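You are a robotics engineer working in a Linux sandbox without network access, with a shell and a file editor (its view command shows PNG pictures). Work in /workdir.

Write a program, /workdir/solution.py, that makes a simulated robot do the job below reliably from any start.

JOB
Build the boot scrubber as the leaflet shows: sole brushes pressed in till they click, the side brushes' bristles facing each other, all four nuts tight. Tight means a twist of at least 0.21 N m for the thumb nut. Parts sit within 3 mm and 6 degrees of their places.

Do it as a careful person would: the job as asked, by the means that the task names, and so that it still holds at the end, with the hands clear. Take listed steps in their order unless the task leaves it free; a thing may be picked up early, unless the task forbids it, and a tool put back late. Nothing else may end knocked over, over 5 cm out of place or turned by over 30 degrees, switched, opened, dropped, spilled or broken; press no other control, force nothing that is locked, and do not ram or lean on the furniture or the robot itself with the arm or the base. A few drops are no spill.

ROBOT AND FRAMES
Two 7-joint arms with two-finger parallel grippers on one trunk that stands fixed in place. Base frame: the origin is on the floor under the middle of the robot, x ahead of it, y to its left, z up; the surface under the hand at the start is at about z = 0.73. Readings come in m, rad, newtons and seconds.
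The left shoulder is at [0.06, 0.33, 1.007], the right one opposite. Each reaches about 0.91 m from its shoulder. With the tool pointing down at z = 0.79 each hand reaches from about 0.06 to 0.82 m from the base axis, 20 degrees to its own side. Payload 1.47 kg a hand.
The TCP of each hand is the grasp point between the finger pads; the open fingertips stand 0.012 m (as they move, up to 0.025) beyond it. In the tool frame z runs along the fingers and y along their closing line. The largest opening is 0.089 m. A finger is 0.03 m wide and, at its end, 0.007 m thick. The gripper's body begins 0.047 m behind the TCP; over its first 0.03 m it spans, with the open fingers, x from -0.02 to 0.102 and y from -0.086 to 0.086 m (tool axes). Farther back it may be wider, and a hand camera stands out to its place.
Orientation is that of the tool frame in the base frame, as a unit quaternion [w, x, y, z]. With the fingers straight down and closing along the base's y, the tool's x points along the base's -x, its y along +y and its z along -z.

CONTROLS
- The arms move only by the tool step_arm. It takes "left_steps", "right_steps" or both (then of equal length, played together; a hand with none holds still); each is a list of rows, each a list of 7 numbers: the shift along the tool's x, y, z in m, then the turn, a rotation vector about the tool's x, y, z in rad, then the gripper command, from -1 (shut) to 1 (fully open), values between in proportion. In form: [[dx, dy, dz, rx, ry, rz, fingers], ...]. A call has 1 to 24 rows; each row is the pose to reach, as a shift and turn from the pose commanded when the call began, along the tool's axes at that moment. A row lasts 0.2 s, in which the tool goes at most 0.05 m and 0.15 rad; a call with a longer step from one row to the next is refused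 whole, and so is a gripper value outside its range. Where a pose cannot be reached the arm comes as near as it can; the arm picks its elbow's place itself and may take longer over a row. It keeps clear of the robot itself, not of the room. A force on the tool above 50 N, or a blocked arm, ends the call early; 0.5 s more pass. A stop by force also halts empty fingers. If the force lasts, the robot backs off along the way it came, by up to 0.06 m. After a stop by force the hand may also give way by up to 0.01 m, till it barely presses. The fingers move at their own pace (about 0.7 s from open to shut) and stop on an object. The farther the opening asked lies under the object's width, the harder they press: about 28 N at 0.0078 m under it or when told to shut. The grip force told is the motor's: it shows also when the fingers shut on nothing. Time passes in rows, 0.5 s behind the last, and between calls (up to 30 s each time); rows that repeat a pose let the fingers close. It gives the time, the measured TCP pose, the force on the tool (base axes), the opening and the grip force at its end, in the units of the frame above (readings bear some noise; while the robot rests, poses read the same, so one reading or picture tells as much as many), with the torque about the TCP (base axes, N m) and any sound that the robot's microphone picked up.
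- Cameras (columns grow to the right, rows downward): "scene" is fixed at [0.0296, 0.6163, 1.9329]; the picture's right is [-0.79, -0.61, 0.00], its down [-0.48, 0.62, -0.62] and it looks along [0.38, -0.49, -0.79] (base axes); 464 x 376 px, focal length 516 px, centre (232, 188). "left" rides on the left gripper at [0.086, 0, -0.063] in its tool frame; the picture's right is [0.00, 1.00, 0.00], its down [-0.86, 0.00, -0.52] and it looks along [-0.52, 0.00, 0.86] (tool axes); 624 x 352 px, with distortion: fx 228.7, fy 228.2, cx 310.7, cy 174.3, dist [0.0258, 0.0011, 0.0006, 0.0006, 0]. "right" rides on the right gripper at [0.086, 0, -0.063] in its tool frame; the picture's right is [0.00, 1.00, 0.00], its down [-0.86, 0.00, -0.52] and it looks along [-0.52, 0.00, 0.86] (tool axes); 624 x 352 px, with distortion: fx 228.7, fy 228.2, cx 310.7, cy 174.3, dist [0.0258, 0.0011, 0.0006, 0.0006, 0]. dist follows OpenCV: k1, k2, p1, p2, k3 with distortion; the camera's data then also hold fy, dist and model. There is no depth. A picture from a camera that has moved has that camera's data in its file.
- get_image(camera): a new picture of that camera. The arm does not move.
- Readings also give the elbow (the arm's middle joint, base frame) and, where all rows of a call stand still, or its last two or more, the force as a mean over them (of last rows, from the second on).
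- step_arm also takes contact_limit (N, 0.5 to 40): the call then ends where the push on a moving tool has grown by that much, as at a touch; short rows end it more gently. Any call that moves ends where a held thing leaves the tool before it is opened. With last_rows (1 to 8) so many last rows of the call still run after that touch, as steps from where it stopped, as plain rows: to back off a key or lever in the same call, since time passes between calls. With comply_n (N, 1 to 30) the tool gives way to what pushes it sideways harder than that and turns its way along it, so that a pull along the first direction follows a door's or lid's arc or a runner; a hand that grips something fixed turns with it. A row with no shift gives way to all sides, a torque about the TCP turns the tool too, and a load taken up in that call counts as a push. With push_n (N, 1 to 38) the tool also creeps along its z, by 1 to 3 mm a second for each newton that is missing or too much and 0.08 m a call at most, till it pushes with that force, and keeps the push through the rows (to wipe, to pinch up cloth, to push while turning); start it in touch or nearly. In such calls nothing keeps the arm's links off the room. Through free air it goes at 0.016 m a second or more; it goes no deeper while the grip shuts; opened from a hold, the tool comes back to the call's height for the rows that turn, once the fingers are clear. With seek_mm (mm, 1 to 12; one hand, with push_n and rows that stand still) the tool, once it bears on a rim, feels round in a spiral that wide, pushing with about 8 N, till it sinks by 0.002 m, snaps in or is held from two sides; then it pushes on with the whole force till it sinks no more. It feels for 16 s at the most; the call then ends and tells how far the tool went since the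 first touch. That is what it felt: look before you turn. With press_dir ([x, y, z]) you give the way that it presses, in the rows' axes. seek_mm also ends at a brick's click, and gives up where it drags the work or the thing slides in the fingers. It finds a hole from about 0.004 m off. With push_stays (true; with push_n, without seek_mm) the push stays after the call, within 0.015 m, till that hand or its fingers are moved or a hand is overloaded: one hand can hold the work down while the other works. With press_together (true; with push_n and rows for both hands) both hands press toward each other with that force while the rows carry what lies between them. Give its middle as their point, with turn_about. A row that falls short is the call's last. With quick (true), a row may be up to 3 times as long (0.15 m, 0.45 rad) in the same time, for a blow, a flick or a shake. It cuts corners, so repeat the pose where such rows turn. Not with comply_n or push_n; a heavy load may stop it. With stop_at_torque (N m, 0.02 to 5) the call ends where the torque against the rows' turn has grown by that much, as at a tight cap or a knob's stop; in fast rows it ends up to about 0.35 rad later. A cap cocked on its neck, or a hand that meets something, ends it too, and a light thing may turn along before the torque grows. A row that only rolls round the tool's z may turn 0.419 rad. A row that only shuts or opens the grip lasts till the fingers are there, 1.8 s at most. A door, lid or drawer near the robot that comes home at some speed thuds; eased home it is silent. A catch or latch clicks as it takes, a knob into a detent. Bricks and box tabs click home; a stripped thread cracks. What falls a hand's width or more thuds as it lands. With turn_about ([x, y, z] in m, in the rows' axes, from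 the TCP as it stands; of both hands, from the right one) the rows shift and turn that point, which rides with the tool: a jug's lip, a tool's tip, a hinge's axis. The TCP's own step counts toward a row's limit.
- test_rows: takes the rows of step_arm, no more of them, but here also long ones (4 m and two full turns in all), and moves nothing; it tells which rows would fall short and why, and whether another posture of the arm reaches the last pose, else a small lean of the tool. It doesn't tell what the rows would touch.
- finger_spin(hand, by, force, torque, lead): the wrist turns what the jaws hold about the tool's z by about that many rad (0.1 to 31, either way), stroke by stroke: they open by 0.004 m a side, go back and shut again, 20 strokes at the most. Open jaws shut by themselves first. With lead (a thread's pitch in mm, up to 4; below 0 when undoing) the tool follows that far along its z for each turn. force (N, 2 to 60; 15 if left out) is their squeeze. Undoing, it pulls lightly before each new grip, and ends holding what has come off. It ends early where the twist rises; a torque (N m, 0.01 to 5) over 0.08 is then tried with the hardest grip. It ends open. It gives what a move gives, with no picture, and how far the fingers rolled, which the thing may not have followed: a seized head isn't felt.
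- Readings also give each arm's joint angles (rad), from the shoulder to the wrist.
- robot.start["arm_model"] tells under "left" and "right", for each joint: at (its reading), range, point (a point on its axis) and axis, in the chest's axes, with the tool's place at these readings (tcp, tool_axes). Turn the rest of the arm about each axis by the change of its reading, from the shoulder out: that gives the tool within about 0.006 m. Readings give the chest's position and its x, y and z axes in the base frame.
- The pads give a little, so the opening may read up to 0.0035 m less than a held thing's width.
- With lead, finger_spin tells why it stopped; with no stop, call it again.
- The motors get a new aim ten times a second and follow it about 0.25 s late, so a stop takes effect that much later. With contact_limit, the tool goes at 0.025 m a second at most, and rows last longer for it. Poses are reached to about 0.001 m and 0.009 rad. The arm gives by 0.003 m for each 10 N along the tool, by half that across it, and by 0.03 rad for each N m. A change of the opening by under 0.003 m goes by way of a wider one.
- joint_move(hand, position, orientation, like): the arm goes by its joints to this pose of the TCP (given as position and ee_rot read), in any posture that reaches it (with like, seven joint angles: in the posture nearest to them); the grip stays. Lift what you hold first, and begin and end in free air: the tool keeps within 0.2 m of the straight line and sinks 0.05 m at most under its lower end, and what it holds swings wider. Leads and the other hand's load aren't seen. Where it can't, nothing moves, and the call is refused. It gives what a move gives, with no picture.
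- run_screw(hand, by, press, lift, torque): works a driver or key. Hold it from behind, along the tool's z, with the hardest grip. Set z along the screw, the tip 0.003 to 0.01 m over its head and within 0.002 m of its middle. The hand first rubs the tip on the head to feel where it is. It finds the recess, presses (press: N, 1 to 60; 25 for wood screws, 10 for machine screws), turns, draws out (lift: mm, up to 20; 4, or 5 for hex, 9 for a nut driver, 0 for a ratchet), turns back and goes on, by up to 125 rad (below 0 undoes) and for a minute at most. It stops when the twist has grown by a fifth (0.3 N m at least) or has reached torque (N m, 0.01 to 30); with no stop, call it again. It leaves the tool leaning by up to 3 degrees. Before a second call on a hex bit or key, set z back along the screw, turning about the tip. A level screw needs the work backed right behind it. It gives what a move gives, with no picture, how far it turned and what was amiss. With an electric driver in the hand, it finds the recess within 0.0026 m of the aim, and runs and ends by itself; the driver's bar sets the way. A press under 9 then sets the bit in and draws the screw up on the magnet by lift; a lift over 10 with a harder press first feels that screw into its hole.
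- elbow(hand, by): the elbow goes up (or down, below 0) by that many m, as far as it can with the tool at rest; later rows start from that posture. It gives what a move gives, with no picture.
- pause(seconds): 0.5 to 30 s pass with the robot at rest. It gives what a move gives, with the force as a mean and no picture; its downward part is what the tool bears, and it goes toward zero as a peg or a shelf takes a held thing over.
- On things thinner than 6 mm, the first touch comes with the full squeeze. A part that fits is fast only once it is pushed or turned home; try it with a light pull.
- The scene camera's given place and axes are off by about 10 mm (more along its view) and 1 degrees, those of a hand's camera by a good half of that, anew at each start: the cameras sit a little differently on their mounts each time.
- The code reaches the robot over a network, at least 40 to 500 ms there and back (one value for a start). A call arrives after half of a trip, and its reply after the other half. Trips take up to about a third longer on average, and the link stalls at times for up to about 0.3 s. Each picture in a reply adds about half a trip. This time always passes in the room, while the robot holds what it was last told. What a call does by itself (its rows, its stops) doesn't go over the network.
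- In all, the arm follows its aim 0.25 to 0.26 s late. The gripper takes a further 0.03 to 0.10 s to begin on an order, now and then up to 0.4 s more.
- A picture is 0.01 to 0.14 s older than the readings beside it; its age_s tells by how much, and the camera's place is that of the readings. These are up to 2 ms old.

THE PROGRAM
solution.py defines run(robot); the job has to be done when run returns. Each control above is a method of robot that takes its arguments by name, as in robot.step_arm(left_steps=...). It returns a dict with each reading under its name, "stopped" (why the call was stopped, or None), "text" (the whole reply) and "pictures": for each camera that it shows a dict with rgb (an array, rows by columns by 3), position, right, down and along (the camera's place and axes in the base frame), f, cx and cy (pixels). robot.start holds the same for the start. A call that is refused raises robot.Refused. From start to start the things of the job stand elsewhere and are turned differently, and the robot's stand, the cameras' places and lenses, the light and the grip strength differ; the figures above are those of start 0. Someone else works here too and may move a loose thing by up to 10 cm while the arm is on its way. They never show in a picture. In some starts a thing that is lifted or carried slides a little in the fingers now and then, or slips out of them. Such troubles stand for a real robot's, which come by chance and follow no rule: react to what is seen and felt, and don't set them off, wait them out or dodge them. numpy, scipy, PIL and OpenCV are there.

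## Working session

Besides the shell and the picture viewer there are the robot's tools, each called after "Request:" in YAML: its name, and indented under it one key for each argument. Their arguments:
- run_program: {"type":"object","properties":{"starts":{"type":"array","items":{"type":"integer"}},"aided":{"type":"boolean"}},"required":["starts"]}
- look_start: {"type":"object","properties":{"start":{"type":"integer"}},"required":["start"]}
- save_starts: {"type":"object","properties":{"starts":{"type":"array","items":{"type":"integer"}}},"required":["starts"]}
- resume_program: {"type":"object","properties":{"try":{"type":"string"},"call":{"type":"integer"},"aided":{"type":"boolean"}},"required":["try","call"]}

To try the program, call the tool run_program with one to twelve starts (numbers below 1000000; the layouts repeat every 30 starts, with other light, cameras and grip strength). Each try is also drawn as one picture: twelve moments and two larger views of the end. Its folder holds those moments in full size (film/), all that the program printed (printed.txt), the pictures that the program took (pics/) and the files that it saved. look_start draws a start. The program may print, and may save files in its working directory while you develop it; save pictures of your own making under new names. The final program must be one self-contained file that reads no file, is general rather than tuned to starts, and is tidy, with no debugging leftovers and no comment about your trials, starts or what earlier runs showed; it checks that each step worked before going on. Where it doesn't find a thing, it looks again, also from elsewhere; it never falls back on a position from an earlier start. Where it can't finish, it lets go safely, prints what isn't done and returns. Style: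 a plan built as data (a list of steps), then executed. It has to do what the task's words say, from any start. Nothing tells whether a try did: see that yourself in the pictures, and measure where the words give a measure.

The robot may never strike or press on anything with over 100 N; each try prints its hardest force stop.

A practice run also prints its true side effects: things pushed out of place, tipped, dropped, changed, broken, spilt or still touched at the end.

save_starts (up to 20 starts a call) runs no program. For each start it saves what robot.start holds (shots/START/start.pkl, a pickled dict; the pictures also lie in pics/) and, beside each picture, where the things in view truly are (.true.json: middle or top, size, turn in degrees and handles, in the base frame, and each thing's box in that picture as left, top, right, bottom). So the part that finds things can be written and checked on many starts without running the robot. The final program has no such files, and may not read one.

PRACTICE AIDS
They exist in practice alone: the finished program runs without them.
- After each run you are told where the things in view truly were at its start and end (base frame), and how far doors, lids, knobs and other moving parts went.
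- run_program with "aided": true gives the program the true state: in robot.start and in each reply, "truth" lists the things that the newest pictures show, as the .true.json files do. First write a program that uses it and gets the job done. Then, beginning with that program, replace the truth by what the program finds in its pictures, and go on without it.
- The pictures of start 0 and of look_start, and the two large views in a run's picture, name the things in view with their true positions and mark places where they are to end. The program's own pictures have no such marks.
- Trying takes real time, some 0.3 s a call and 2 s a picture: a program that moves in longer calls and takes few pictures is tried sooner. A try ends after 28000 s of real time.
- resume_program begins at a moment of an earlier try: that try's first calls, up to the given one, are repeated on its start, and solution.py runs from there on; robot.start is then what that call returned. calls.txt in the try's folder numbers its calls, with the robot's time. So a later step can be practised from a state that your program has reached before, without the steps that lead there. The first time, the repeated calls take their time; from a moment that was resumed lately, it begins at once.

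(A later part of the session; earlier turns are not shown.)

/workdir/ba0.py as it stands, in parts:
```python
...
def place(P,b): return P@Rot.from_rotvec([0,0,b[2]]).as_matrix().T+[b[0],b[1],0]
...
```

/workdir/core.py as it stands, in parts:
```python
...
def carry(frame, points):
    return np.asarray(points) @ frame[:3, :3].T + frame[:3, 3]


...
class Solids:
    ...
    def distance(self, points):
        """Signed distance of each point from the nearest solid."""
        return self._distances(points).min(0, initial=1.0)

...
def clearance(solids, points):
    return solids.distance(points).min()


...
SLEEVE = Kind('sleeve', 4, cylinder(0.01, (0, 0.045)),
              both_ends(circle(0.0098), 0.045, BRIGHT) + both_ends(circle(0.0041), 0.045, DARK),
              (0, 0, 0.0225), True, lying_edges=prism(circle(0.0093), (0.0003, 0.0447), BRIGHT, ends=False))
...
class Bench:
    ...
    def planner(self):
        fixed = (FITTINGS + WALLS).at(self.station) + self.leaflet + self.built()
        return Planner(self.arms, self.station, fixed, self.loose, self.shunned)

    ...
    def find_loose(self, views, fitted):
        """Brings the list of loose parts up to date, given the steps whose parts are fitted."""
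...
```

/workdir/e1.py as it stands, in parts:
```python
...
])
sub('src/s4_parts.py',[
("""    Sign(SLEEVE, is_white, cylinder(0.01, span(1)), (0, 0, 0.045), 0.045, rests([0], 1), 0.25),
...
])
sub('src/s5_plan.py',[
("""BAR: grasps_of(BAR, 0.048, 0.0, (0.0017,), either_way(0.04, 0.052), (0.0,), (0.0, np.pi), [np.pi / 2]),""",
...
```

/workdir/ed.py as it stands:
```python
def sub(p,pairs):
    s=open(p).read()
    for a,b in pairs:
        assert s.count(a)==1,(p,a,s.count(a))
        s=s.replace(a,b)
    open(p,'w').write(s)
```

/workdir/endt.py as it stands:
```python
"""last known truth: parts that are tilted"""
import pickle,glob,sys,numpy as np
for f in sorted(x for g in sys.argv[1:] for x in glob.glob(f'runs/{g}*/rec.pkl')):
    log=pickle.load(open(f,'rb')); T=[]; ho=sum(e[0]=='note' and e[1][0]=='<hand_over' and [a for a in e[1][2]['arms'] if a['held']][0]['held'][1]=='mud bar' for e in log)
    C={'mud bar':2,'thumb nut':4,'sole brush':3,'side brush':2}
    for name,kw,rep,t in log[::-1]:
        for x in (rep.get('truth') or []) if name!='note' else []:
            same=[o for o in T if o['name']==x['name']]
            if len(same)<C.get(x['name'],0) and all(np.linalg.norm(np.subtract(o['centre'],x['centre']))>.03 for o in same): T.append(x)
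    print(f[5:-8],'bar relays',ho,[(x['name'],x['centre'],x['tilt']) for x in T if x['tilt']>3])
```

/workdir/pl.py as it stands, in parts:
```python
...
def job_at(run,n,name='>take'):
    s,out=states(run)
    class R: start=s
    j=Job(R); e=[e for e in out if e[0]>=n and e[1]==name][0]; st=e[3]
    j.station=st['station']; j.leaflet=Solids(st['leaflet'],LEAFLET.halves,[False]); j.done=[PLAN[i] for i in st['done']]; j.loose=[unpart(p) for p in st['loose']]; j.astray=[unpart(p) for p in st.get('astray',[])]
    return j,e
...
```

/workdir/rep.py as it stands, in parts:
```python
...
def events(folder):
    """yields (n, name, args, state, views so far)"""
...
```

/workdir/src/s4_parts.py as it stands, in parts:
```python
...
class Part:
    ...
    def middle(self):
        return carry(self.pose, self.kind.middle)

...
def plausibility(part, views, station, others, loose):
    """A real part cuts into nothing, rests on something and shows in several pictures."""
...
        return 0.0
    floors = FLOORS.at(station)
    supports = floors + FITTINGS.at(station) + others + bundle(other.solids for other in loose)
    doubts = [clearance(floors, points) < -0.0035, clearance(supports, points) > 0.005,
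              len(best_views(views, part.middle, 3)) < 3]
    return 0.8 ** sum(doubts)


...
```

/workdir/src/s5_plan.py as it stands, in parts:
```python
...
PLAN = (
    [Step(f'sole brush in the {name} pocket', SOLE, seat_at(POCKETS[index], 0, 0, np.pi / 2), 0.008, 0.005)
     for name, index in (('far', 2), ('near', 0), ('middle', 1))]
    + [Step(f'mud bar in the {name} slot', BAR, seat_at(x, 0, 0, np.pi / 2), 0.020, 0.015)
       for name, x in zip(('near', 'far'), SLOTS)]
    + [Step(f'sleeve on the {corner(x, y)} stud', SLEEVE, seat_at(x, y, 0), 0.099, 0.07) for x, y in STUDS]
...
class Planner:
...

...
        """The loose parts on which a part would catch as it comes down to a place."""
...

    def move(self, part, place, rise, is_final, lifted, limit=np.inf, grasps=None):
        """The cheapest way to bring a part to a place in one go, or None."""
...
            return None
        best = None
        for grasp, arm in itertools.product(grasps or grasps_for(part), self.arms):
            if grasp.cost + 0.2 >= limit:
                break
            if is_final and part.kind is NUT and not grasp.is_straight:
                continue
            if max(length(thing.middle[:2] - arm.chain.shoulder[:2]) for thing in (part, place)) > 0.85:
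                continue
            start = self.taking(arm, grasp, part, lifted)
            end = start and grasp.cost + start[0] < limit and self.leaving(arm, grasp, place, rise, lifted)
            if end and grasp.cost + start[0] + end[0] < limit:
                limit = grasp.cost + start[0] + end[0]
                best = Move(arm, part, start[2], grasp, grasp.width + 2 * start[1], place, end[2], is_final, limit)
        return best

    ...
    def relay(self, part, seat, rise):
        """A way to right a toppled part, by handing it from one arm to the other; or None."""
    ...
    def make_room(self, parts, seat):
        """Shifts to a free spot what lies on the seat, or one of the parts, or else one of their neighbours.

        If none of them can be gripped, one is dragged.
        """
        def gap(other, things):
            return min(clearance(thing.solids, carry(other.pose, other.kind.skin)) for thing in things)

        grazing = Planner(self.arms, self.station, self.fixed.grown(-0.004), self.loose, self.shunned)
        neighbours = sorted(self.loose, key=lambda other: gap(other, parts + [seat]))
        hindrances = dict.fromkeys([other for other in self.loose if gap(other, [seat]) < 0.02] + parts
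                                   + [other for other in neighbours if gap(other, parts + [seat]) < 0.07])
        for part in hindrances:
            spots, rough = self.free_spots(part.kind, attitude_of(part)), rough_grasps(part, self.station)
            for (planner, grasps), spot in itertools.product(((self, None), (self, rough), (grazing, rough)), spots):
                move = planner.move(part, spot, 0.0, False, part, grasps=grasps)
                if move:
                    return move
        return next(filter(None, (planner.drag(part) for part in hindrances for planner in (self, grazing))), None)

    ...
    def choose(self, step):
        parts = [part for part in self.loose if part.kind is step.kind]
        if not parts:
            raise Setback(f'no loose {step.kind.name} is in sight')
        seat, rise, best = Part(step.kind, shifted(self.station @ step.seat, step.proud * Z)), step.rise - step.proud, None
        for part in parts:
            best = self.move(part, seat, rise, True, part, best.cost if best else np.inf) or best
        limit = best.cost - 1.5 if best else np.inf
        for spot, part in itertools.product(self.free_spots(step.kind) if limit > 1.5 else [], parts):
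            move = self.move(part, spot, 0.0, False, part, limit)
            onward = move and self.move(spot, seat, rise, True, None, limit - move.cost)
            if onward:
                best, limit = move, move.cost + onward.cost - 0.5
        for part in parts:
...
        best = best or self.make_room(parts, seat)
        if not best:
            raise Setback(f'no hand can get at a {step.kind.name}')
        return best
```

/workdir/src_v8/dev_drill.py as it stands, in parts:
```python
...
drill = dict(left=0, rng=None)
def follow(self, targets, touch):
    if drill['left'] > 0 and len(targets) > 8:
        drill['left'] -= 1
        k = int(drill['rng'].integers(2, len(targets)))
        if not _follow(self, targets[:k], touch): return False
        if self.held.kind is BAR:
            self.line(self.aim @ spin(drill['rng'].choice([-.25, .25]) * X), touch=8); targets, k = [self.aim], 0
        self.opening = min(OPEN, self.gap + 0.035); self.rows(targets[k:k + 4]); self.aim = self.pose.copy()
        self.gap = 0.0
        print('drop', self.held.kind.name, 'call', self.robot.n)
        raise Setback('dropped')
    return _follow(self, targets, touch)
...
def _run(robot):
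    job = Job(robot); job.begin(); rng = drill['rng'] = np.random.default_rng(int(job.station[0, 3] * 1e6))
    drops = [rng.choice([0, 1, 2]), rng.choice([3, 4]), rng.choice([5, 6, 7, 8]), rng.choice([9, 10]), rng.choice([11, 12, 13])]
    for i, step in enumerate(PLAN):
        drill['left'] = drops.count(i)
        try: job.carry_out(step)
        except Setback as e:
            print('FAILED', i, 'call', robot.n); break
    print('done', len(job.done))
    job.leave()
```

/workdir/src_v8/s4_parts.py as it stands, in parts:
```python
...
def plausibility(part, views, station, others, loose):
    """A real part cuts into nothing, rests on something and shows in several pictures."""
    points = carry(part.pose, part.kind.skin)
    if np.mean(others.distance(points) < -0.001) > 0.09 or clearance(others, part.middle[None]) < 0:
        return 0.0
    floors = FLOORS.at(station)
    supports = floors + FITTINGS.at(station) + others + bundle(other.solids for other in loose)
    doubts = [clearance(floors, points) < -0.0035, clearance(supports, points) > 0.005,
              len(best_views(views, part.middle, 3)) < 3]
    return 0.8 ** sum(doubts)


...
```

```bash
cd /workdir; export OMP_NUM_THREADS=1 OPENBLAS_NUM_THREADS=1; cat > e.py <<'EOF'
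from ed import sub
sub('src/s5_plan.py', [
("""    def move(self, part, place, rise, is_final, lifted, limit=np.inf, grasps=None):
        \"\"\"The cheapest way to bring a part to a place in one go, or None.\"\"\"
        best = None
""","""    def in_the_way(self, place, rise):
        \"\"\"The loose parts on which a part would catch as it comes down to a place.\"\"\"
        skin = carry(place.pose, place.kind.skin)
        column = np.concatenate([skin + height * Z for height in np.linspace(0, rise, 4)])
        return [part for part in self.loose if clearance(part.solids, column) < 0.0015]

    def move(self, part, place, rise, is_final, lifted, limit=np.inf, grasps=None):
        \"\"\"The cheapest way to bring a part to a place in one go, or None.\"\"\"
        if any(other is not lifted for other in self.in_the_way(place, rise)):
            return None
        best = None
"""),
("""        for part in parts:
            best = best or self.relay(part, seat, rise)
""","""        for part in parts:
            if not best and self.in_the_way(seat, rise) in ([], [part]):
                best = self.relay(part, seat, rise)
"""),
])
sub('src/s4_parts.py', [
("""    points = carry(part.pose, part.kind.skin)
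    if np.mean(others.distance(points) < -0.001) > 0.09 or clearance(others, part.middle[None]) < 0:
""","""    points, core = carry(part.pose, part.kind.skin), carry(part.pose, [part.kind.middle + 0.007 * X])  # beside any bore
    if np.mean(others.distance(points) < -0.001) > 0.09 or clearance(others, core) < 0:
""")])
EOF
python e.py; cat > t.py <<'EOF'
from pl import *
import time
def show(j,step):
    t=time.time()
    try:
        m=j.planner().choose(step); print(m.part.middle.round(4),type(m).__name__,m.arm.name,*((round(m.cost,2),m.grasp.pitch,m.grasp.is_rough,m.is_final,round(m.opening,4)) if isinstance(m,Move) else ()),round(time.time()-t))
    except Setback as s: print(s,round(time.time()-t))
j,e=job_at('023_1058',247,'>take'); show(j,PLAN[5])
ev,views,arms=events('runs/023_start1058')
for k,(n,name,a,st,nv) in enumerate(ev):
    if name=='>survey': v0=nv
    if name=='>find_loose' and n in(298,411):
        j,e=job_at('023_1058',n,'>find_loose'); print([p.middle.round(3) for p in j.astray]); j.find_loose(views[v0:nv],j.done); print([(p.middle.round(3),round(p.score,2)) for p in j.loose if p.kind is SLEEVE]); show(j,PLAN[5])
EOF
python t.py
```

```text
[ 0.6206 -0.0487  0.7745] Move right 1.02 0.0 False True 0.044 2
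[array([ 0.628, -0.059,  0.824])]
[(array([ 0.352, -0.176,  0.764]), np.float64(0.97)), (array([0.379, 0.017, 0.764]), np.float64(0.92)), (array([ 0.621, -0.048,  0.774]), np.float64(0.77))]
[ 0.6207 -0.0484  0.7745] Move right 0.83 0.0 False True 0.044 2
[array([ 0.628, -0.059,  0.824]), array([ 0.564, -0.005,  0.764])]
[(array([ 0.565, -0.009,  0.764]), np.float64(0.92)), (array([0.379, 0.017, 0.764]), np.float64(0.9)), (array([ 0.621, -0.048,  0.774]), np.float64(0.83)), (array([ 0.631, -0.063,  0.819]), np.float64(0.76))]
[ 0.6208 -0.0483  0.7745] Move right 1.74 0.0 False False 0.044 10
```

```bash
cd /workdir; export OMP_NUM_THREADS=1 OPENBLAS_NUM_THREADS=1; cat > e.py <<'EOF'
from ed import sub
sub('src/s5_plan.py', [
("""        hindrances = dict.fromkeys([other for other in self.loose if gap(other, [seat]) < 0.02] + parts
                                   + [other for other in neighbours if gap(other, parts + [seat]) < 0.07])
""","""        on_seat = sorted((other for other in self.loose if gap(other, [seat]) < 0.02), key=lambda other: -other.middle[2])
        hindrances = dict.fromkeys(on_seat + parts + [other for other in neighbours if gap(other, parts + [seat]) < 0.07])
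""")])
sub('src/dev_drill.py', [("k = int(drill['rng'].integers(2, len(targets)))","k = int(drill['rng'].integers(max(2, len(targets) - 16), len(targets) - 1))"),
("drops = [rng.choice([0, 1, 2]), rng.choice([3, 4]), rng.choice([5, 6, 7, 8]), rng.choice([9, 10]), rng.choice([11, 12, 13])]",
 "drops = [rng.choice([0, 1, 2]), rng.choice([3, 4]), rng.choice([5, 6, 7, 8]), rng.choice([9, 10]), rng.choice([11, 12])]"),
("for i, step in enumerate(PLAN):","for i, step in enumerate(PLAN):")])
EOF
python e.py; python endt.py 023 | cut -c1-200 | tail -14; python slips.py 2>/dev/null | tail -30 | cut -c1-200; python build.py dev_rec dev_nospin dev_drill
```

```text
023_start1052 bar relays 0 []
023_start1053 bar relays 0 []
023_start1054 bar relays 0 []
023_start1055 bar relays 0 []
023_start1058 bar relays 0 []
023_start1060 bar relays 0 []
023_start1063 bar relays 0 []
023_start1064 bar relays 0 []
023_start1066 bar relays 0 []
023_start1067 bar relays 0 []
023_start1073 bar relays 0 []
023_start1077 bar relays 0 []
```

Request:
run_program:
  starts: [212,215,218,222,225,227,229,230,232,234,236,238]
  aided: true

```text
start 212: the program ran to its end; ended at 2491 s after 974 calls; force stops 0; side effects: none; picture: runs/024_start212/film.png
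truly, at the start (base frame, m): spacer sleeve middle [0.239, 0.251, 0.752], turned 11.0 degrees; spacer sleeve middle [0.344, 0.02, 0.764], turned 2.0 degrees; spacer sleeve middle [0.567, 0.041, 0.764], turned 79.0 degrees; spacer sleeve middle [0.327, 0.061, 0.764], turned -92.0 degrees; side brush middle [0.498, -0.435, 0.762], turned 0.0 degrees; mud bar middle [0.36, -0.455, 0.766], turned -90.0 degrees; side brush middle [0.667, -0.491, 0.757], turned -126.0 degrees; mud bar middle [0.43, -0.455, 0.766], turned -90.0 degrees; sole brush middle [0.38, 0.125, 0.762], turned -90.0 degrees; sole brush middle [0.449, 0.023, 0.762], turned -6.0 degrees; sole brush middle [0.578, 0.087, 0.762], turned 178.0 degrees; thumb nut middle [0.44, -0.317, 0.75], turned -77.0 degrees; thumb nut middle [0.265, -0.517, 0.75], turned -48.0 degrees; thumb nut middle [0.533, -0.564, 0.75], turned -77.0 degrees; thumb nut middle [0.384, -0.319, 0.75], turned -72.0 degrees; boot scrubber base middle [0.465, -0.155, 0.796], turned -90.0 degrees
truly, at the end (base frame, m): side brush middle [0.466, -0.075, 0.817], turned -90.0 degrees; mud bar middle [0.585, -0.156, 0.776], turned -90.0 degrees; side brush middle [0.466, -0.234, 0.817], turned 90.0 degrees; mud bar middle [0.345, -0.155, 0.776], turned 90.0 degrees; sole brush middle [0.403, -0.155, 0.772], turned 90.0 degrees; sole brush middle [0.527, -0.155, 0.772], turned -90.0 degrees; sole brush middle [0.465, -0.155, 0.772], turned 90.0 degrees; thumb nut middle [0.4, -0.063, 0.852], turned -158.0 degrees; thumb nut middle [0.53, -0.063, 0.852], turned 39.0 degrees; thumb nut middle [0.399, -0.247, 0.852], turned -100.0 degrees; thumb nut middle [0.53, -0.247, 0.852], turned -11.0 degrees
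drop sole brush call 53
Setback with the sole brush in the far pocket: dropped.
Setback with the sole brush in the far pocket: the sole brush does not go in.
Setback with the sole brush in the near pocket: the sole brush is not where it was seen.
Setback with the sole brush in the near pocket: the part slipped from the left hand.
drop mud bar call 323
Setback with the mud bar in the near slot: dropped.
Setback with the mud bar in the far slot: the part slipped from the left hand.
Setback with the sleeve on the far left stud: the sleeve is not where it was seen.
Setback with the sleeve on the far left stud: the part slipped from the left hand.
Setback with the sleeve on the far left stud: the part slipped from the left hand.
drop sleeve call 554
Setback with the sleeve on the far left stud: dropped.
drop side brush call 691
Setback with the left side brush on its studs: dropped.
Setback with the right side brush on its studs: the side brush has slid, or met something on its way.
Setback with the thumb nut tight on the far left stud: the thumb nut has slid, or met something on its way.
Setback with the thumb nut tight on the far left stud: the part slipped from the right hand.
drop thumb nut call 884
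Setback with the thumb nut tight on the near left stud: dropped.
done 15
clock 2490.5 wall 2249

start 215: the program ran to its end; ended at 1432 s after 594 calls; force stops 0; side effects: none; picture: runs/024_start215/film.png
truly, at the start (base frame, m): spacer sleeve middle [0.571, 0.096, 0.764], turned 93.0 degrees; spacer sleeve middle [0.231, 0.019, 0.752], turned 162.0 degrees; spacer sleeve middle [0.275, -0.005, 0.764], turned 180.0 degrees; spacer sleeve middle [0.275, 0.032, 0.764], turned -1.0 degrees; side brush middle [0.5, -0.396, 0.762], turned -170.0 degrees; mud bar middle [0.36, -0.405, 0.766], turned -90.0 degrees; side brush middle [0.677, -0.377, 0.757], turned -97.0 degrees; mud bar middle [0.43, -0.405, 0.766], turned -90.0 degrees; sole brush middle [0.38, 0.175, 0.762], turned -90.0 degrees; sole brush middle [0.465, 0.175, 0.762], turned -90.0 degrees; sole brush middle [0.395, 0.064, 0.762], turned 176.0 degrees; thumb nut middle [0.237, -0.179, 0.74], turned 74.0 degrees; thumb nut middle [0.357, -0.259, 0.75], turned -114.0 degrees; thumb nut middle [0.304, -0.375, 0.75], turned -176.0 degrees; thumb nut middle [0.292, -0.237, 0.75], turned -128.0 degrees; boot scrubber base middle [0.465, -0.105, 0.796], turned -90.0 degrees
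truly, at the end (base frame, m): spacer sleeve middle [0.571, 0.096, 0.764], turned 93.0 degrees; spacer sleeve middle [0.231, 0.019, 0.752], turned 162.0 degrees; spacer sleeve middle [0.275, -0.005, 0.764], turned 180.0 degrees; spacer sleeve middle [0.275, 0.032, 0.764], turned -1.0 degrees; side brush middle [0.5, -0.396, 0.762], turned -170.0 degrees; mud bar middle [0.372, -0.149, 0.769], turned -88.0 degrees; side brush middle [0.677, -0.377, 0.757], turned -97.0 degrees; mud bar middle [0.346, -0.106, 0.776], turned 90.0 degrees; sole brush middle [0.406, -0.106, 0.777], turned 90.0 degrees; sole brush middle [0.527, -0.105, 0.772], turned 90.0 degrees; sole brush middle [0.465, -0.105, 0.772], turned 90.0 degrees; thumb nut middle [0.237, -0.179, 0.74], turned 74.0 degrees; thumb nut middle [0.394, 0.074, 0.75], turned 133.0 degrees; thumb nut middle [0.304, -0.375, 0.75], turned -176.0 degrees; thumb nut middle [0.334, 0.043, 0.75], turned 109.0 degrees
Setback with the sole brush in the middle pocket: the part slipped from the left hand.
drop mud bar call 159
Setback with the mud bar in the near slot: dropped.
FAILED 4 call 593
done 4
clock 1431.7 wall 1196

start 218: the program ran to its end; ended at 1859 s after 743 calls; force stops 0; side effects: none; picture: runs/024_start218/film.png
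truly, at the start (base frame, m): spacer sleeve middle [0.352, -0.176, 0.764], turned -44.0 degrees; spacer sleeve middle [0.406, 0.059, 0.764], turned -55.0 degrees; spacer sleeve middle [0.379, 0.017, 0.764], turned 81.0 degrees; spacer sleeve middle [0.333, 0.165, 0.752], turned -63.0 degrees; side brush middle [0.598, -0.435, 0.762], turned 0.0 degrees; mud bar middle [0.46, -0.455, 0.766], turned -90.0 degrees; side brush middle [0.736, -0.468, 0.759], turned -51.0 degrees; mud bar middle [0.53, -0.455, 0.766], turned -90.0 degrees; sole brush middle [0.48, 0.125, 0.762], turned -90.0 degrees; sole brush middle [0.565, 0.125, 0.762], turned -90.0 degrees; sole brush middle [0.564, 0.023, 0.762], turned 169.0 degrees; thumb nut middle [0.387, -0.102, 0.75], turned 86.0 degrees; thumb nut middle [0.334, -0.525, 0.744], turned -98.0 degrees; thumb nut middle [0.471, -0.347, 0.75], turned 80.0 degrees; thumb nut middle [0.416, -0.559, 0.75], turned -128.0 degrees; boot scrubber base middle [0.565, -0.155, 0.796], turned -90.0 degrees
truly, at the end (base frame, m): spacer sleeve middle [0.63, -0.063, 0.774], turned -164.0 degrees; spacer sleeve middle [0.5, -0.063, 0.774], turned -37.0 degrees; spacer sleeve middle [0.63, -0.247, 0.774], turned -129.0 degrees; spacer sleeve middle [0.5, -0.247, 0.774], turned 127.0 degrees; side brush middle [0.565, -0.076, 0.817], turned -90.0 degrees; mud bar middle [0.445, -0.156, 0.776], turned 90.0 degrees; side brush middle [0.566, -0.235, 0.817], turned 90.0 degrees; mud bar middle [0.685, -0.155, 0.776], turned -90.0 degrees; sole brush middle [0.503, -0.155, 0.772], turned -90.0 degrees; sole brush middle [0.627, -0.155, 0.772], turned 90.0 degrees; sole brush middle [0.565, -0.155, 0.772], turned -90.0 degrees; thumb nut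 middle [0.63, -0.063, 0.852], turned -66.0 degrees; thumb nut middle [0.63, -0.247, 0.852], turned 138.0 degrees; thumb nut middle [0.5, -0.247, 0.852], turned 5.0 degrees; thumb nut middle [0.5, -0.063, 0.852], turned 87.0 degrees
drop sole brush call 75
Setback with the sole brush in the near pocket: dropped.
Setback with the mud bar in the near slot: the mud bar has slid, or met something on its way.
drop sleeve call 331
Setback with the sleeve on the near right stud: dropped.
drop side brush call 418
Setback with the right side brush on its studs: dropped.
drop thumb nut call 479
Setback with the thumb nut tight on the far left stud: dropped.
done 15
clock 1859.0 wall 1546

start 222: the program ran to its end; ended at 990 s after 457 calls; force stops 0; side effects: none; picture: runs/024_start222/film.png
truly, at the start (base frame, m): spacer sleeve middle [0.37, 0.121, 0.764], turned -78.0 degrees; spacer sleeve middle [0.561, 0.129, 0.764], turned -163.0 degrees; spacer sleeve middle [0.6, 0.126, 0.764], turned 13.0 degrees; spacer sleeve middle [0.336, 0.342, 0.752], turned -133.0 degrees; side brush middle [0.598, -0.335, 0.762], turned 0.0 degrees; mud bar middle [0.46, -0.355, 0.766], turned -90.0 degrees; side brush middle [0.728, -0.383, 0.759], turned -25.0 degrees; mud bar middle [0.53, -0.355, 0.766], turned -90.0 degrees; sole brush middle [0.48, 0.225, 0.762], turned -90.0 degrees; sole brush middle [0.565, 0.225, 0.762], turned -90.0 degrees; sole brush middle [0.65, 0.225, 0.762], turned -90.0 degrees; thumb nut middle [0.416, -0.465, 0.75], turned 10.0 degrees; thumb nut middle [0.461, -0.519, 0.738], turned 112.0 degrees; thumb nut middle [0.372, -0.13, 0.75], turned -124.0 degrees; thumb nut middle [0.393, -0.351, 0.75], turned 97.0 degrees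; blue work board middle [0.53, -0.055, 0.743], turned -90.0 degrees
truly, at the end (base frame, m): spacer sleeve middle [0.37, 0.121, 0.764], turned -78.0 degrees; spacer sleeve middle [0.561, 0.129, 0.764], turned -163.0 degrees; spacer sleeve middle [0.6, 0.126, 0.764], turned 13.0 degrees; spacer sleeve middle [0.336, 0.342, 0.752], turned -133.0 degrees; side brush middle [0.598, -0.335, 0.762], turned 0.0 degrees; side brush middle [0.728, -0.383, 0.759], turned -25.0 degrees; mud bar middle [0.728, -0.082, 0.74], turned -90.0 degrees; sole brush middle [0.627, -0.055, 0.772], turned 90.0 degrees; thumb nut middle [0.416, -0.465, 0.75], turned 10.0 degrees; thumb nut middle [0.461, -0.519, 0.738], turned 112.0 degrees; thumb nut middle [0.393, -0.351, 0.75], turned 97.0 degrees
drop sole brush call 74
Setback with the sole brush in the near pocket: dropped.
drop mud bar call 190
Setback with the mud bar in the far slot: dropped.
Setback with the mud bar in the far slot: no hand can get at a mud bar.
Setback with the mud bar in the far slot: no hand can get at a mud bar.
Setback with the mud bar in the far slot: no hand can get at a mud bar.
FAILED 4 call 456
done 4
clock 989.5 wall 973

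start 225: the program ran to its end; ended at 1435 s after 630 calls; force stops 0; side effects: none; picture: runs/024_start225/film.png
truly, at the start (base frame, m): spacer sleeve middle [0.471, 0.135, 0.764], turned -29.0 degrees; spacer sleeve middle [0.284, 0.188, 0.752], turned 30.0 degrees; spacer sleeve middle [0.378, 0.193, 0.764], turned -161.0 degrees; spacer sleeve middle [0.304, 0.017, 0.764], turned -138.0 degrees; side brush middle [0.548, -0.335, 0.762], turned 0.0 degrees; mud bar middle [0.41, -0.355, 0.766], turned -90.0 degrees; side brush middle [0.699, -0.398, 0.758], turned 123.0 degrees; mud bar middle [0.48, -0.355, 0.766], turned -90.0 degrees; sole brush middle [0.43, 0.225, 0.762], turned -90.0 degrees; sole brush middle [0.531, 0.143, 0.762], turned 103.0 degrees; sole brush middle [0.6, 0.225, 0.762], turned -90.0 degrees; thumb nut middle [0.647, -0.217, 0.75], turned 80.0 degrees; thumb nut middle [0.316, -0.537, 0.738], turned -36.0 degrees; thumb nut middle [0.301, -0.056, 0.75], turned -11.0 degrees; thumb nut middle [0.326, -0.151, 0.75], turned -101.0 degrees; boot scrubber base middle [0.515, -0.055, 0.796], turned -90.0 degrees
truly, at the end (base frame, m): spacer sleeve middle [0.471, 0.135, 0.764], turned -29.0 degrees; spacer sleeve middle [0.284, 0.188, 0.752], turned 30.0 degrees; spacer sleeve middle [0.378, 0.193, 0.764], turned -160.0 degrees; spacer sleeve middle [0.304, 0.017, 0.764], turned -138.0 degrees; side brush middle [0.548, -0.335, 0.762], turned 0.0 degrees; mud bar middle [0.423, -0.115, 0.769], turned -87.0 degrees; side brush middle [0.699, -0.398, 0.758], turned 124.0 degrees; sole brush middle [0.577, -0.055, 0.772], turned 90.0 degrees; thumb nut middle [0.647, -0.217, 0.75], turned 80.0 degrees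; thumb nut middle [0.316, -0.537, 0.738], turned -36.0 degrees; thumb nut middle [0.385, 0.094, 0.75], turned 170.0 degrees
drop sole brush call 76
Setback with the sole brush in the near pocket: dropped.
drop mud bar call 185
Setback with the mud bar in the near slot: dropped.
FAILED 4 call 629
done 4
clock 1434.6 wall 1268

start 227: the program ran to its end; ended at 1555 s after 582 calls; force stops 0; side effects: none; picture: runs/024_start227/film.png
truly, at the start (base frame, m): spacer sleeve middle [0.287, 0.16, 0.752], turned -43.0 degrees; spacer sleeve middle [0.352, 0.114, 0.764], turned -10.0 degrees; spacer sleeve middle [0.386, 0.233, 0.764], turned -80.0 degrees; spacer sleeve middle [0.468, 0.168, 0.764], turned 43.0 degrees; side brush middle [0.539, -0.328, 0.762], turned -8.0 degrees; mud bar middle [0.41, -0.305, 0.766], turned -90.0 degrees; side brush middle [0.699, -0.3, 0.758], turned 66.0 degrees; mud bar middle [0.48, -0.305, 0.766], turned -90.0 degrees; sole brush middle [0.43, 0.275, 0.762], turned -90.0 degrees; sole brush middle [0.581, 0.233, 0.762], turned -2.0 degrees; sole brush middle [0.568, 0.168, 0.762], turned 7.0 degrees; thumb nut middle [0.406, -0.413, 0.75], turned 171.0 degrees; thumb nut middle [0.289, -0.252, 0.741], turned 168.0 degrees; thumb nut middle [0.291, -0.181, 0.744], turned -86.0 degrees; thumb nut middle [0.409, -0.473, 0.738], turned 99.0 degrees; boot scrubber base middle [0.515, -0.005, 0.796], turned -90.0 degrees
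truly, at the end (base frame, m): spacer sleeve middle [0.58, -0.097, 0.774], turned 163.0 degrees; spacer sleeve middle [0.45, 0.087, 0.774], turned -10.0 degrees; spacer sleeve middle [0.58, 0.087, 0.774], turned -141.0 degrees; spacer sleeve middle [0.546, -0.041, 0.761], turned -180.0 degrees; side brush middle [0.539, -0.328, 0.762], turned -8.0 degrees; mud bar middle [0.395, -0.004, 0.776], turned -90.0 degrees; side brush middle [0.699, -0.3, 0.758], turned 66.0 degrees; mud bar middle [0.635, -0.005, 0.776], turned -90.0 degrees; sole brush middle [0.577, -0.004, 0.773], turned 90.0 degrees; sole brush middle [0.515, -0.005, 0.772], turned -90.0 degrees; sole brush middle [0.453, -0.005, 0.772], turned 90.0 degrees; thumb nut middle [0.406, -0.413, 0.75], turned 171.0 degrees; thumb nut middle [0.289, -0.252, 0.74], turned 167.0 degrees; thumb nut middle [0.291, -0.181, 0.743], turned -84.0 degrees; thumb nut middle [0.409, -0.473, 0.738], turned 99.0 degrees
drop sole brush call 73
Setback with the sole brush in the near pocket: dropped.
drop mud bar call 192
Setback with the mud bar in the far slot: dropped.
drop sleeve call 318
Setback with the sleeve on the far right stud: dropped.
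Setback with the sleeve on the near right stud: the fingers did not close on the sleeve.
Setback with the sleeve on the near right stud: no loose sleeve is in sight.
Setback with the sleeve on the near right stud: no loose sleeve is in sight.
Setback with the sleeve on the near right stud: no hand can get at a sleeve.
Setback with the sleeve on the near right stud: no hand can get at a sleeve.
FAILED 8 call 581
done 8
clock 1554.9 wall 1580

start 229: the program ran to its end; ended at 2206 s after 852 calls; force stops 0; side effects: none; picture: runs/024_start229/film.png
truly, at the start (base frame, m): spacer sleeve middle [0.284, 0.276, 0.752], turned -127.0 degrees; spacer sleeve middle [0.29, 0.236, 0.752], turned -85.0 degrees; spacer sleeve middle [0.398, 0.081, 0.764], turned -75.0 degrees; spacer sleeve middle [0.547, 0.049, 0.764], turned -133.0 degrees; side brush middle [0.548, -0.385, 0.762], turned 0.0 degrees; mud bar middle [0.41, -0.405, 0.766], turned -90.0 degrees; side brush middle [0.634, -0.385, 0.762], turned 0.0 degrees; mud bar middle [0.48, -0.405, 0.766], turned -90.0 degrees; sole brush middle [0.43, 0.175, 0.762], turned -90.0 degrees; sole brush middle [0.515, 0.175, 0.762], turned -90.0 degrees; sole brush middle [0.6, 0.175, 0.762], turned -90.0 degrees; thumb nut middle [0.372, -0.575, 0.738], turned -85.0 degrees; thumb nut middle [0.34, -0.414, 0.75], turned -7.0 degrees; thumb nut middle [0.305, -0.188, 0.75], turned 147.0 degrees; thumb nut middle [0.476, -0.302, 0.75], turned -26.0 degrees; boot scrubber base middle [0.515, -0.105, 0.796], turned -90.0 degrees
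truly, at the end (base frame, m): spacer sleeve middle [0.45, -0.197, 0.774], turned -7.0 degrees; spacer sleeve middle [0.581, -0.197, 0.775], turned 96.0 degrees; spacer sleeve middle [0.58, -0.012, 0.774], turned -143.0 degrees; spacer sleeve middle [0.45, -0.013, 0.774], turned -159.0 degrees; side brush middle [0.514, -0.026, 0.817], turned -90.0 degrees; mud bar middle [0.634, -0.105, 0.776], turned -90.0 degrees; side brush middle [0.516, -0.184, 0.817], turned 90.0 degrees; mud bar middle [0.395, -0.106, 0.776], turned -90.0 degrees; sole brush middle [0.515, -0.105, 0.772], turned 90.0 degrees; sole brush middle [0.577, -0.105, 0.772], turned 90.0 degrees; sole brush middle [0.453, -0.105, 0.772], turned -90.0 degrees; thumb nut middle [0.58, -0.197, 0.852], turned -53.0 degrees; thumb nut middle [0.617, -0.118, 0.766], turned 8.0 degrees; thumb nut middle [0.58, -0.013, 0.852], turned -6.0 degrees; thumb nut middle [0.449, -0.013, 0.852], turned -171.0 degrees
Setback with the sole brush in the near pocket: the sole brush is not where it was seen.
drop sole brush call 102
Setback with the sole brush in the near pocket: dropped.
drop mud bar call 216
Setback with the mud bar in the far slot: dropped.
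drop sleeve call 304
Setback with the sleeve on the near left stud: dropped.
drop side brush call 443
Setback with the right side brush on its studs: dropped.
drop thumb nut call 505
Setback with the thumb nut tight on the far left stud: dropped.
Setback with the thumb nut tight on the near right stud: the fingers met something on their way to the thumb nut.
Setback with the thumb nut tight on the near right stud: the fingers met something on their way to the thumb nut.
Setback with the thumb nut tight on the near right stud: the fingers met something on their way to the thumb nut.
Setback with the thumb nut tight on the near right stud: the fingers met something on their way to the thumb nut.
Setback with the thumb nut tight on the near right stud: the fingers met something on their way to the thumb nut.
Setback with the thumb nut tight on the near right stud: the fingers met something on their way to the thumb nut.
Setback with the thumb nut tight on the near right stud: the fingers met something on their way to the thumb nut.
Setback with the thumb nut tight on the near right stud: the fingers met something on their way to the thumb nut.
FAILED 14 call 851
done 14
clock 2206.1 wall 2056

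start 230: the program ran to its end; ended at 1737 s after 694 calls; force stops 0; side effects: none; picture: runs/024_start230/film.png
truly, at the start (base frame, m): spacer sleeve middle [0.396, 0.085, 0.764], turned 1.0 degrees; spacer sleeve middle [0.592, 0.214, 0.764], turned 81.0 degrees; spacer sleeve middle [0.357, 0.197, 0.764], turned 101.0 degrees; spacer sleeve middle [0.33, 0.24, 0.752], turned -151.0 degrees; side brush middle [0.598, -0.235, 0.762], turned 0.0 degrees; mud bar middle [0.46, -0.255, 0.766], turned -90.0 degrees; side brush middle [0.749, -0.296, 0.758], turned -69.0 degrees; mud bar middle [0.53, -0.255, 0.766], turned -90.0 degrees; sole brush middle [0.48, 0.325, 0.762], turned -90.0 degrees; sole brush middle [0.565, 0.325, 0.762], turned -90.0 degrees; sole brush middle [0.65, 0.325, 0.762], turned -90.0 degrees; thumb nut middle [0.396, -0.096, 0.75], turned 32.0 degrees; thumb nut middle [0.412, -0.178, 0.75], turned -123.0 degrees; thumb nut middle [0.388, -0.426, 0.738], turned -133.0 degrees; thumb nut middle [0.367, -0.254, 0.75], turned 5.0 degrees; boot scrubber base middle [0.565, 0.045, 0.796], turned -90.0 degrees
truly, at the end (base frame, m): spacer sleeve middle [0.63, -0.047, 0.774], turned 132.0 degrees; spacer sleeve middle [0.5, -0.047, 0.774], turned -52.0 degrees; spacer sleeve middle [0.629, 0.138, 0.774], turned 39.0 degrees; spacer sleeve middle [0.499, 0.137, 0.774], turned -151.0 degrees; side brush middle [0.565, 0.125, 0.817], turned -90.0 degrees; mud bar middle [0.684, 0.046, 0.776], turned -90.0 degrees; side brush middle [0.565, -0.034, 0.817], turned 90.0 degrees; mud bar middle [0.445, 0.045, 0.776], turned 90.0 degrees; sole brush middle [0.503, 0.045, 0.772], turned 90.0 degrees; sole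 brush middle [0.565, 0.045, 0.772], turned -90.0 degrees; sole brush middle [0.627, 0.045, 0.772], turned -90.0 degrees; thumb nut middle [0.63, 0.137, 0.852], turned 94.0 degrees; thumb nut middle [0.5, -0.047, 0.852], turned -121.0 degrees; thumb nut middle [0.63, -0.047, 0.852], turned -104.0 degrees; thumb nut middle [0.5, 0.137, 0.852], turned -104.0 degrees
drop sole brush call 53
Setback with the sole brush in the far pocket: dropped.
Setback with the mud bar in the near slot: the part slipped from the right hand.
drop sleeve call 403
Setback with the sleeve on the near right stud: dropped.
drop side brush call 476
Setback with the left side brush on its studs: dropped.
drop thumb nut call 570
Setback with the thumb nut tight on the far left stud: dropped.
done 15
clock 1737.1 wall 1461

start 232: the program ran to its end; ended at 2105 s after 747 calls; force stops 0; side effects: none; picture: runs/024_start232/film.png
truly, at the start (base frame, m): spacer sleeve middle [0.647, 0.32, 0.764], turned 131.0 degrees; spacer sleeve middle [0.452, 0.241, 0.764], turned -140.0 degrees; spacer sleeve middle [0.282, 0.407, 0.752], turned -24.0 degrees; spacer sleeve middle [0.288, 0.292, 0.752], turned 163.0 degrees; side brush middle [0.548, -0.185, 0.762], turned 0.0 degrees; mud bar middle [0.41, -0.205, 0.766], turned -90.0 degrees; side brush middle [0.677, -0.247, 0.76], turned 43.0 degrees; mud bar middle [0.48, -0.205, 0.766], turned -90.0 degrees; sole brush middle [0.43, 0.375, 0.762], turned -90.0 degrees; sole brush middle [0.33, 0.159, 0.762], turned -87.0 degrees; sole brush middle [0.536, 0.291, 0.762], turned -72.0 degrees; thumb nut middle [0.409, -0.074, 0.75], turned 35.0 degrees; thumb nut middle [0.409, -0.362, 0.738], turned -28.0 degrees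; thumb nut middle [0.301, -0.178, 0.75], turned -77.0 degrees; thumb nut middle [0.372, -0.251, 0.75], turned -143.0 degrees; boot scrubber base middle [0.515, 0.095, 0.796], turned -90.0 degrees
truly, at the end (base frame, m): spacer sleeve middle [0.58, 0.187, 0.774], turned 66.0 degrees; spacer sleeve middle [0.45, 0.004, 0.774], turned 51.0 degrees; spacer sleeve middle [0.58, 0.004, 0.774], turned 126.0 degrees; spacer sleeve middle [0.45, 0.187, 0.774], turned 134.0 degrees; side brush middle [0.514, 0.016, 0.817], turned 90.0 degrees; mud bar middle [0.394, 0.095, 0.776], turned -90.0 degrees; side brush middle [0.515, 0.175, 0.817], turned -90.0 degrees; mud bar middle [0.634, 0.096, 0.776], turned -90.0 degrees; sole brush middle [0.453, 0.095, 0.772], turned 90.0 degrees; sole brush middle [0.515, 0.095, 0.772], turned -90.0 degrees; sole brush middle [0.577, 0.095, 0.772], turned 90.0 degrees; thumb nut middle [0.58, 0.187, 0.852], turned -143.0 degrees; thumb nut middle [0.58, 0.003, 0.852], turned 6.0 degrees; thumb nut middle [0.45, 0.003, 0.852], turned 25.0 degrees; thumb nut middle [0.45, 0.187, 0.852], turned 144.0 degrees
drop sole brush call 99
Setback with the sole brush in the middle pocket: dropped.
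drop mud bar call 191
Setback with the mud bar in the far slot: dropped.
drop sleeve call 263
Setback with the sleeve on the far left stud: dropped.
drop side brush call 397
Setback with the left side brush on its studs: dropped.
drop thumb nut call 512
Setback with the thumb nut tight on the near left stud: dropped.
done 15
clock 2105.0 wall 1614

start 234: the program ran to its end; ended at 1992 s after 702 calls; force stops 0; side effects: none; picture: runs/024_start234/film.png
truly, at the start (base frame, m): spacer sleeve middle [0.31, 0.143, 0.764], turned 51.0 degrees; spacer sleeve middle [0.621, 0.179, 0.764], turned 36.0 degrees; spacer sleeve middle [0.366, 0.163, 0.764], turned -87.0 degrees; spacer sleeve middle [0.331, 0.056, 0.764], turned -150.0 degrees; side brush middle [0.548, -0.285, 0.762], turned 0.0 degrees; mud bar middle [0.41, -0.305, 0.766], turned -90.0 degrees; side brush middle [0.687, -0.312, 0.759], turned 68.0 degrees; mud bar middle [0.48, -0.305, 0.766], turned -90.0 degrees; sole brush middle [0.43, 0.275, 0.762], turned -90.0 degrees; sole brush middle [0.515, 0.275, 0.762], turned -90.0 degrees; sole brush middle [0.6, 0.275, 0.762], turned -90.0 degrees; thumb nut middle [0.332, -0.121, 0.75], turned -118.0 degrees; thumb nut middle [0.466, -0.192, 0.75], turned 14.0 degrees; thumb nut middle [0.335, -0.202, 0.75], turned 103.0 degrees; thumb nut middle [0.355, -0.48, 0.738], turned 111.0 degrees; boot scrubber base middle [0.515, -0.005, 0.796], turned -90.0 degrees
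truly, at the end (base frame, m): spacer sleeve middle [0.31, 0.143, 0.764], turned 51.0 degrees; spacer sleeve middle [0.621, 0.179, 0.764], turned 36.0 degrees; spacer sleeve middle [0.366, 0.163, 0.764], turned -87.0 degrees; spacer sleeve middle [0.331, 0.056, 0.764], turned -150.0 degrees; side brush middle [0.548, -0.285, 0.762], turned 0.0 degrees; mud bar middle [0.396, -0.004, 0.776], turned -90.0 degrees; side brush middle [0.687, -0.312, 0.759], turned 68.0 degrees; mud bar middle [0.664, -0.105, 0.746], turned -90.0 degrees; sole brush middle [0.453, -0.005, 0.772], turned 90.0 degrees; sole brush middle [0.577, -0.005, 0.772], turned -90.0 degrees; sole brush middle [0.515, -0.005, 0.772], turned 90.0 degrees; thumb nut middle [0.332, -0.121, 0.75], turned -118.0 degrees; thumb nut middle [0.466, -0.192, 0.75], turned 14.0 degrees; thumb nut middle [0.335, -0.202, 0.75], turned 103.0 degrees; thumb nut middle [0.355, -0.48, 0.738], turned 111.0 degrees
drop sole brush call 52
Setback with the sole brush in the far pocket: dropped.
drop mud bar call 188
Setback with the mud bar in the far slot: dropped.
Setback with the mud bar in the far slot: the fingers did not close on the mud bar.
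Setback with the mud bar in the far slot: the fingers did not close on the mud bar.
Setback with the mud bar in the far slot: no loose mud bar is in sight.
Setback with the mud bar in the far slot: no loose mud bar is in sight.
Setback with the mud bar in the far slot: the fingers did not close on the mud bar.
Setback with the mud bar in the far slot: no loose mud bar is in sight.
Setback with the mud bar in the far slot: no loose mud bar is in sight.
FAILED 4 call 701
done 4
clock 1992.2 wall 2568

start 236: the program ran to its end; ended at 1283 s after 493 calls; force stops 0; side effects: scrub sleeve1 on the floor; picture: runs/024_start236/film.png
truly, at the start (base frame, m): spacer sleeve middle [0.655, 0.111, 0.764], turned -149.0 degrees; spacer sleeve middle [0.332, -0.015, 0.764], turned -83.0 degrees; spacer sleeve middle [0.474, 0.126, 0.764], turned -78.0 degrees; spacer sleeve middle [0.285, 0.387, 0.752], turned -74.0 degrees; side brush middle [0.548, -0.335, 0.762], turned 0.0 degrees; mud bar middle [0.41, -0.355, 0.766], turned -90.0 degrees; side brush middle [0.634, -0.335, 0.762], turned 0.0 degrees; mud bar middle [0.48, -0.355, 0.766], turned -90.0 degrees; sole brush middle [0.567, 0.128, 0.762], turned -174.0 degrees; sole brush middle [0.515, 0.225, 0.762], turned -90.0 degrees; sole brush middle [0.6, 0.225, 0.762], turned -90.0 degrees; thumb nut middle [0.509, -0.207, 0.75], turned -67.0 degrees; thumb nut middle [0.315, -0.373, 0.75], turned -15.0 degrees; thumb nut middle [0.333, -0.514, 0.738], turned -17.0 degrees; thumb nut middle [0.376, -0.418, 0.75], turned -88.0 degrees; boot scrubber base middle [0.515, -0.055, 0.796], turned -90.0 degrees
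truly, at the end (base frame, m): spacer sleeve middle [0.655, 0.111, 0.764], turned -149.0 degrees; spacer sleeve middle [0.474, 0.126, 0.764], turned -78.0 degrees; spacer sleeve middle [0.285, 0.387, 0.752], turned -74.0 degrees; side brush middle [0.548, -0.335, 0.762], turned 0.0 degrees; mud bar middle [0.348, -0.065, 0.745], turned -92.0 degrees; side brush middle [0.634, -0.335, 0.762], turned 0.0 degrees; mud bar middle [0.395, -0.055, 0.776], turned 90.0 degrees; sole brush middle [0.515, -0.055, 0.772], turned 90.0 degrees; sole brush middle [0.577, -0.055, 0.772], turned 90.0 degrees; sole brush middle [0.453, -0.055, 0.772], turned 90.0 degrees; thumb nut middle [0.509, -0.207, 0.75], turned -67.0 degrees; thumb nut middle [0.315, -0.373, 0.75], turned -15.0 degrees; thumb nut middle [0.333, -0.514, 0.738], turned -17.0 degrees; thumb nut middle [0.376, -0.418, 0.75], turned -88.0 degrees
Setback with the sole brush in the middle pocket: the sole brush is not where it was seen.
drop sole brush call 127
Setback with the sole brush in the middle pocket: dropped.
drop mud bar call 189
Setback with the mud bar in the near slot: dropped.
Setback with the mud bar in the far slot: the fingers did not close on the sleeve.
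Setback with the mud bar in the far slot: no hand can get at a mud bar.
Setback with the mud bar in the far slot: no hand can get at a mud bar.
Setback with the mud bar in the far slot: no hand can get at a mud bar.
Setback with the mud bar in the far slot: no hand can get at a mud bar.
FAILED 4 call 492
done 4
clock 1283.2 wall 1389

start 238: the program ran to its end; ended at 1373 s after 538 calls; force stops 0; side effects: none; picture: runs/024_start238/film.png
truly, at the start (base frame, m): spacer sleeve middle [0.44, 0.089, 0.764], turned -175.0 degrees; spacer sleeve middle [0.385, 0.132, 0.764], turned 75.0 degrees; spacer sleeve middle [0.305, 0.196, 0.764], turned -2.0 degrees; spacer sleeve middle [0.337, 0.106, 0.764], turned 116.0 degrees; side brush middle [0.548, -0.335, 0.762], turned 0.0 degrees; mud bar middle [0.41, -0.355, 0.766], turned -90.0 degrees; side brush middle [0.691, -0.411, 0.759], turned 81.0 degrees; mud bar middle [0.48, -0.355, 0.766], turned -90.0 degrees; sole brush middle [0.43, 0.225, 0.762], turned -90.0 degrees; sole brush middle [0.515, 0.225, 0.762], turned -90.0 degrees; sole brush middle [0.6, 0.225, 0.762], turned -90.0 degrees; thumb nut middle [0.321, -0.065, 0.75], turned 51.0 degrees; thumb nut middle [0.308, -0.312, 0.75], turned 92.0 degrees; thumb nut middle [0.285, -0.427, 0.744], turned 94.0 degrees; thumb nut middle [0.457, -0.223, 0.75], turned 149.0 degrees; boot scrubber base middle [0.515, -0.055, 0.796], turned -90.0 degrees
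truly, at the end (base frame, m): spacer sleeve middle [0.44, 0.089, 0.764], turned -175.0 degrees; spacer sleeve middle [0.385, 0.132, 0.764], turned 75.0 degrees; spacer sleeve middle [0.305, 0.196, 0.764], turned -2.0 degrees; spacer sleeve middle [0.337, 0.106, 0.764], turned 116.0 degrees; side brush middle [0.548, -0.335, 0.762], turned 0.0 degrees; mud bar middle [0.41, -0.075, 0.769], turned -87.0 degrees; side brush middle [0.691, -0.411, 0.759], turned 81.0 degrees; mud bar middle [0.516, 0.155, 0.766], turned 180.0 degrees; sole brush middle [0.515, -0.055, 0.772], turned 90.0 degrees; sole brush middle [0.577, -0.055, 0.772], turned -90.0 degrees; sole brush middle [0.453, -0.055, 0.772], turned 90.0 degrees; thumb nut middle [0.321, -0.065, 0.75], turned 51.0 degrees; thumb nut middle [0.308, -0.312, 0.75], turned 92.0 degrees; thumb nut middle [0.285, -0.427, 0.744], turned 94.0 degrees; thumb nut middle [0.457, -0.223, 0.75], turned 149.0 degrees
drop sole brush call 52
Setback with the sole brush in the far pocket: dropped.
drop mud bar call 166
Setback with the mud bar in the near slot: dropped.
FAILED 3 call 537
done 3
clock 1373.1 wall 1259
```

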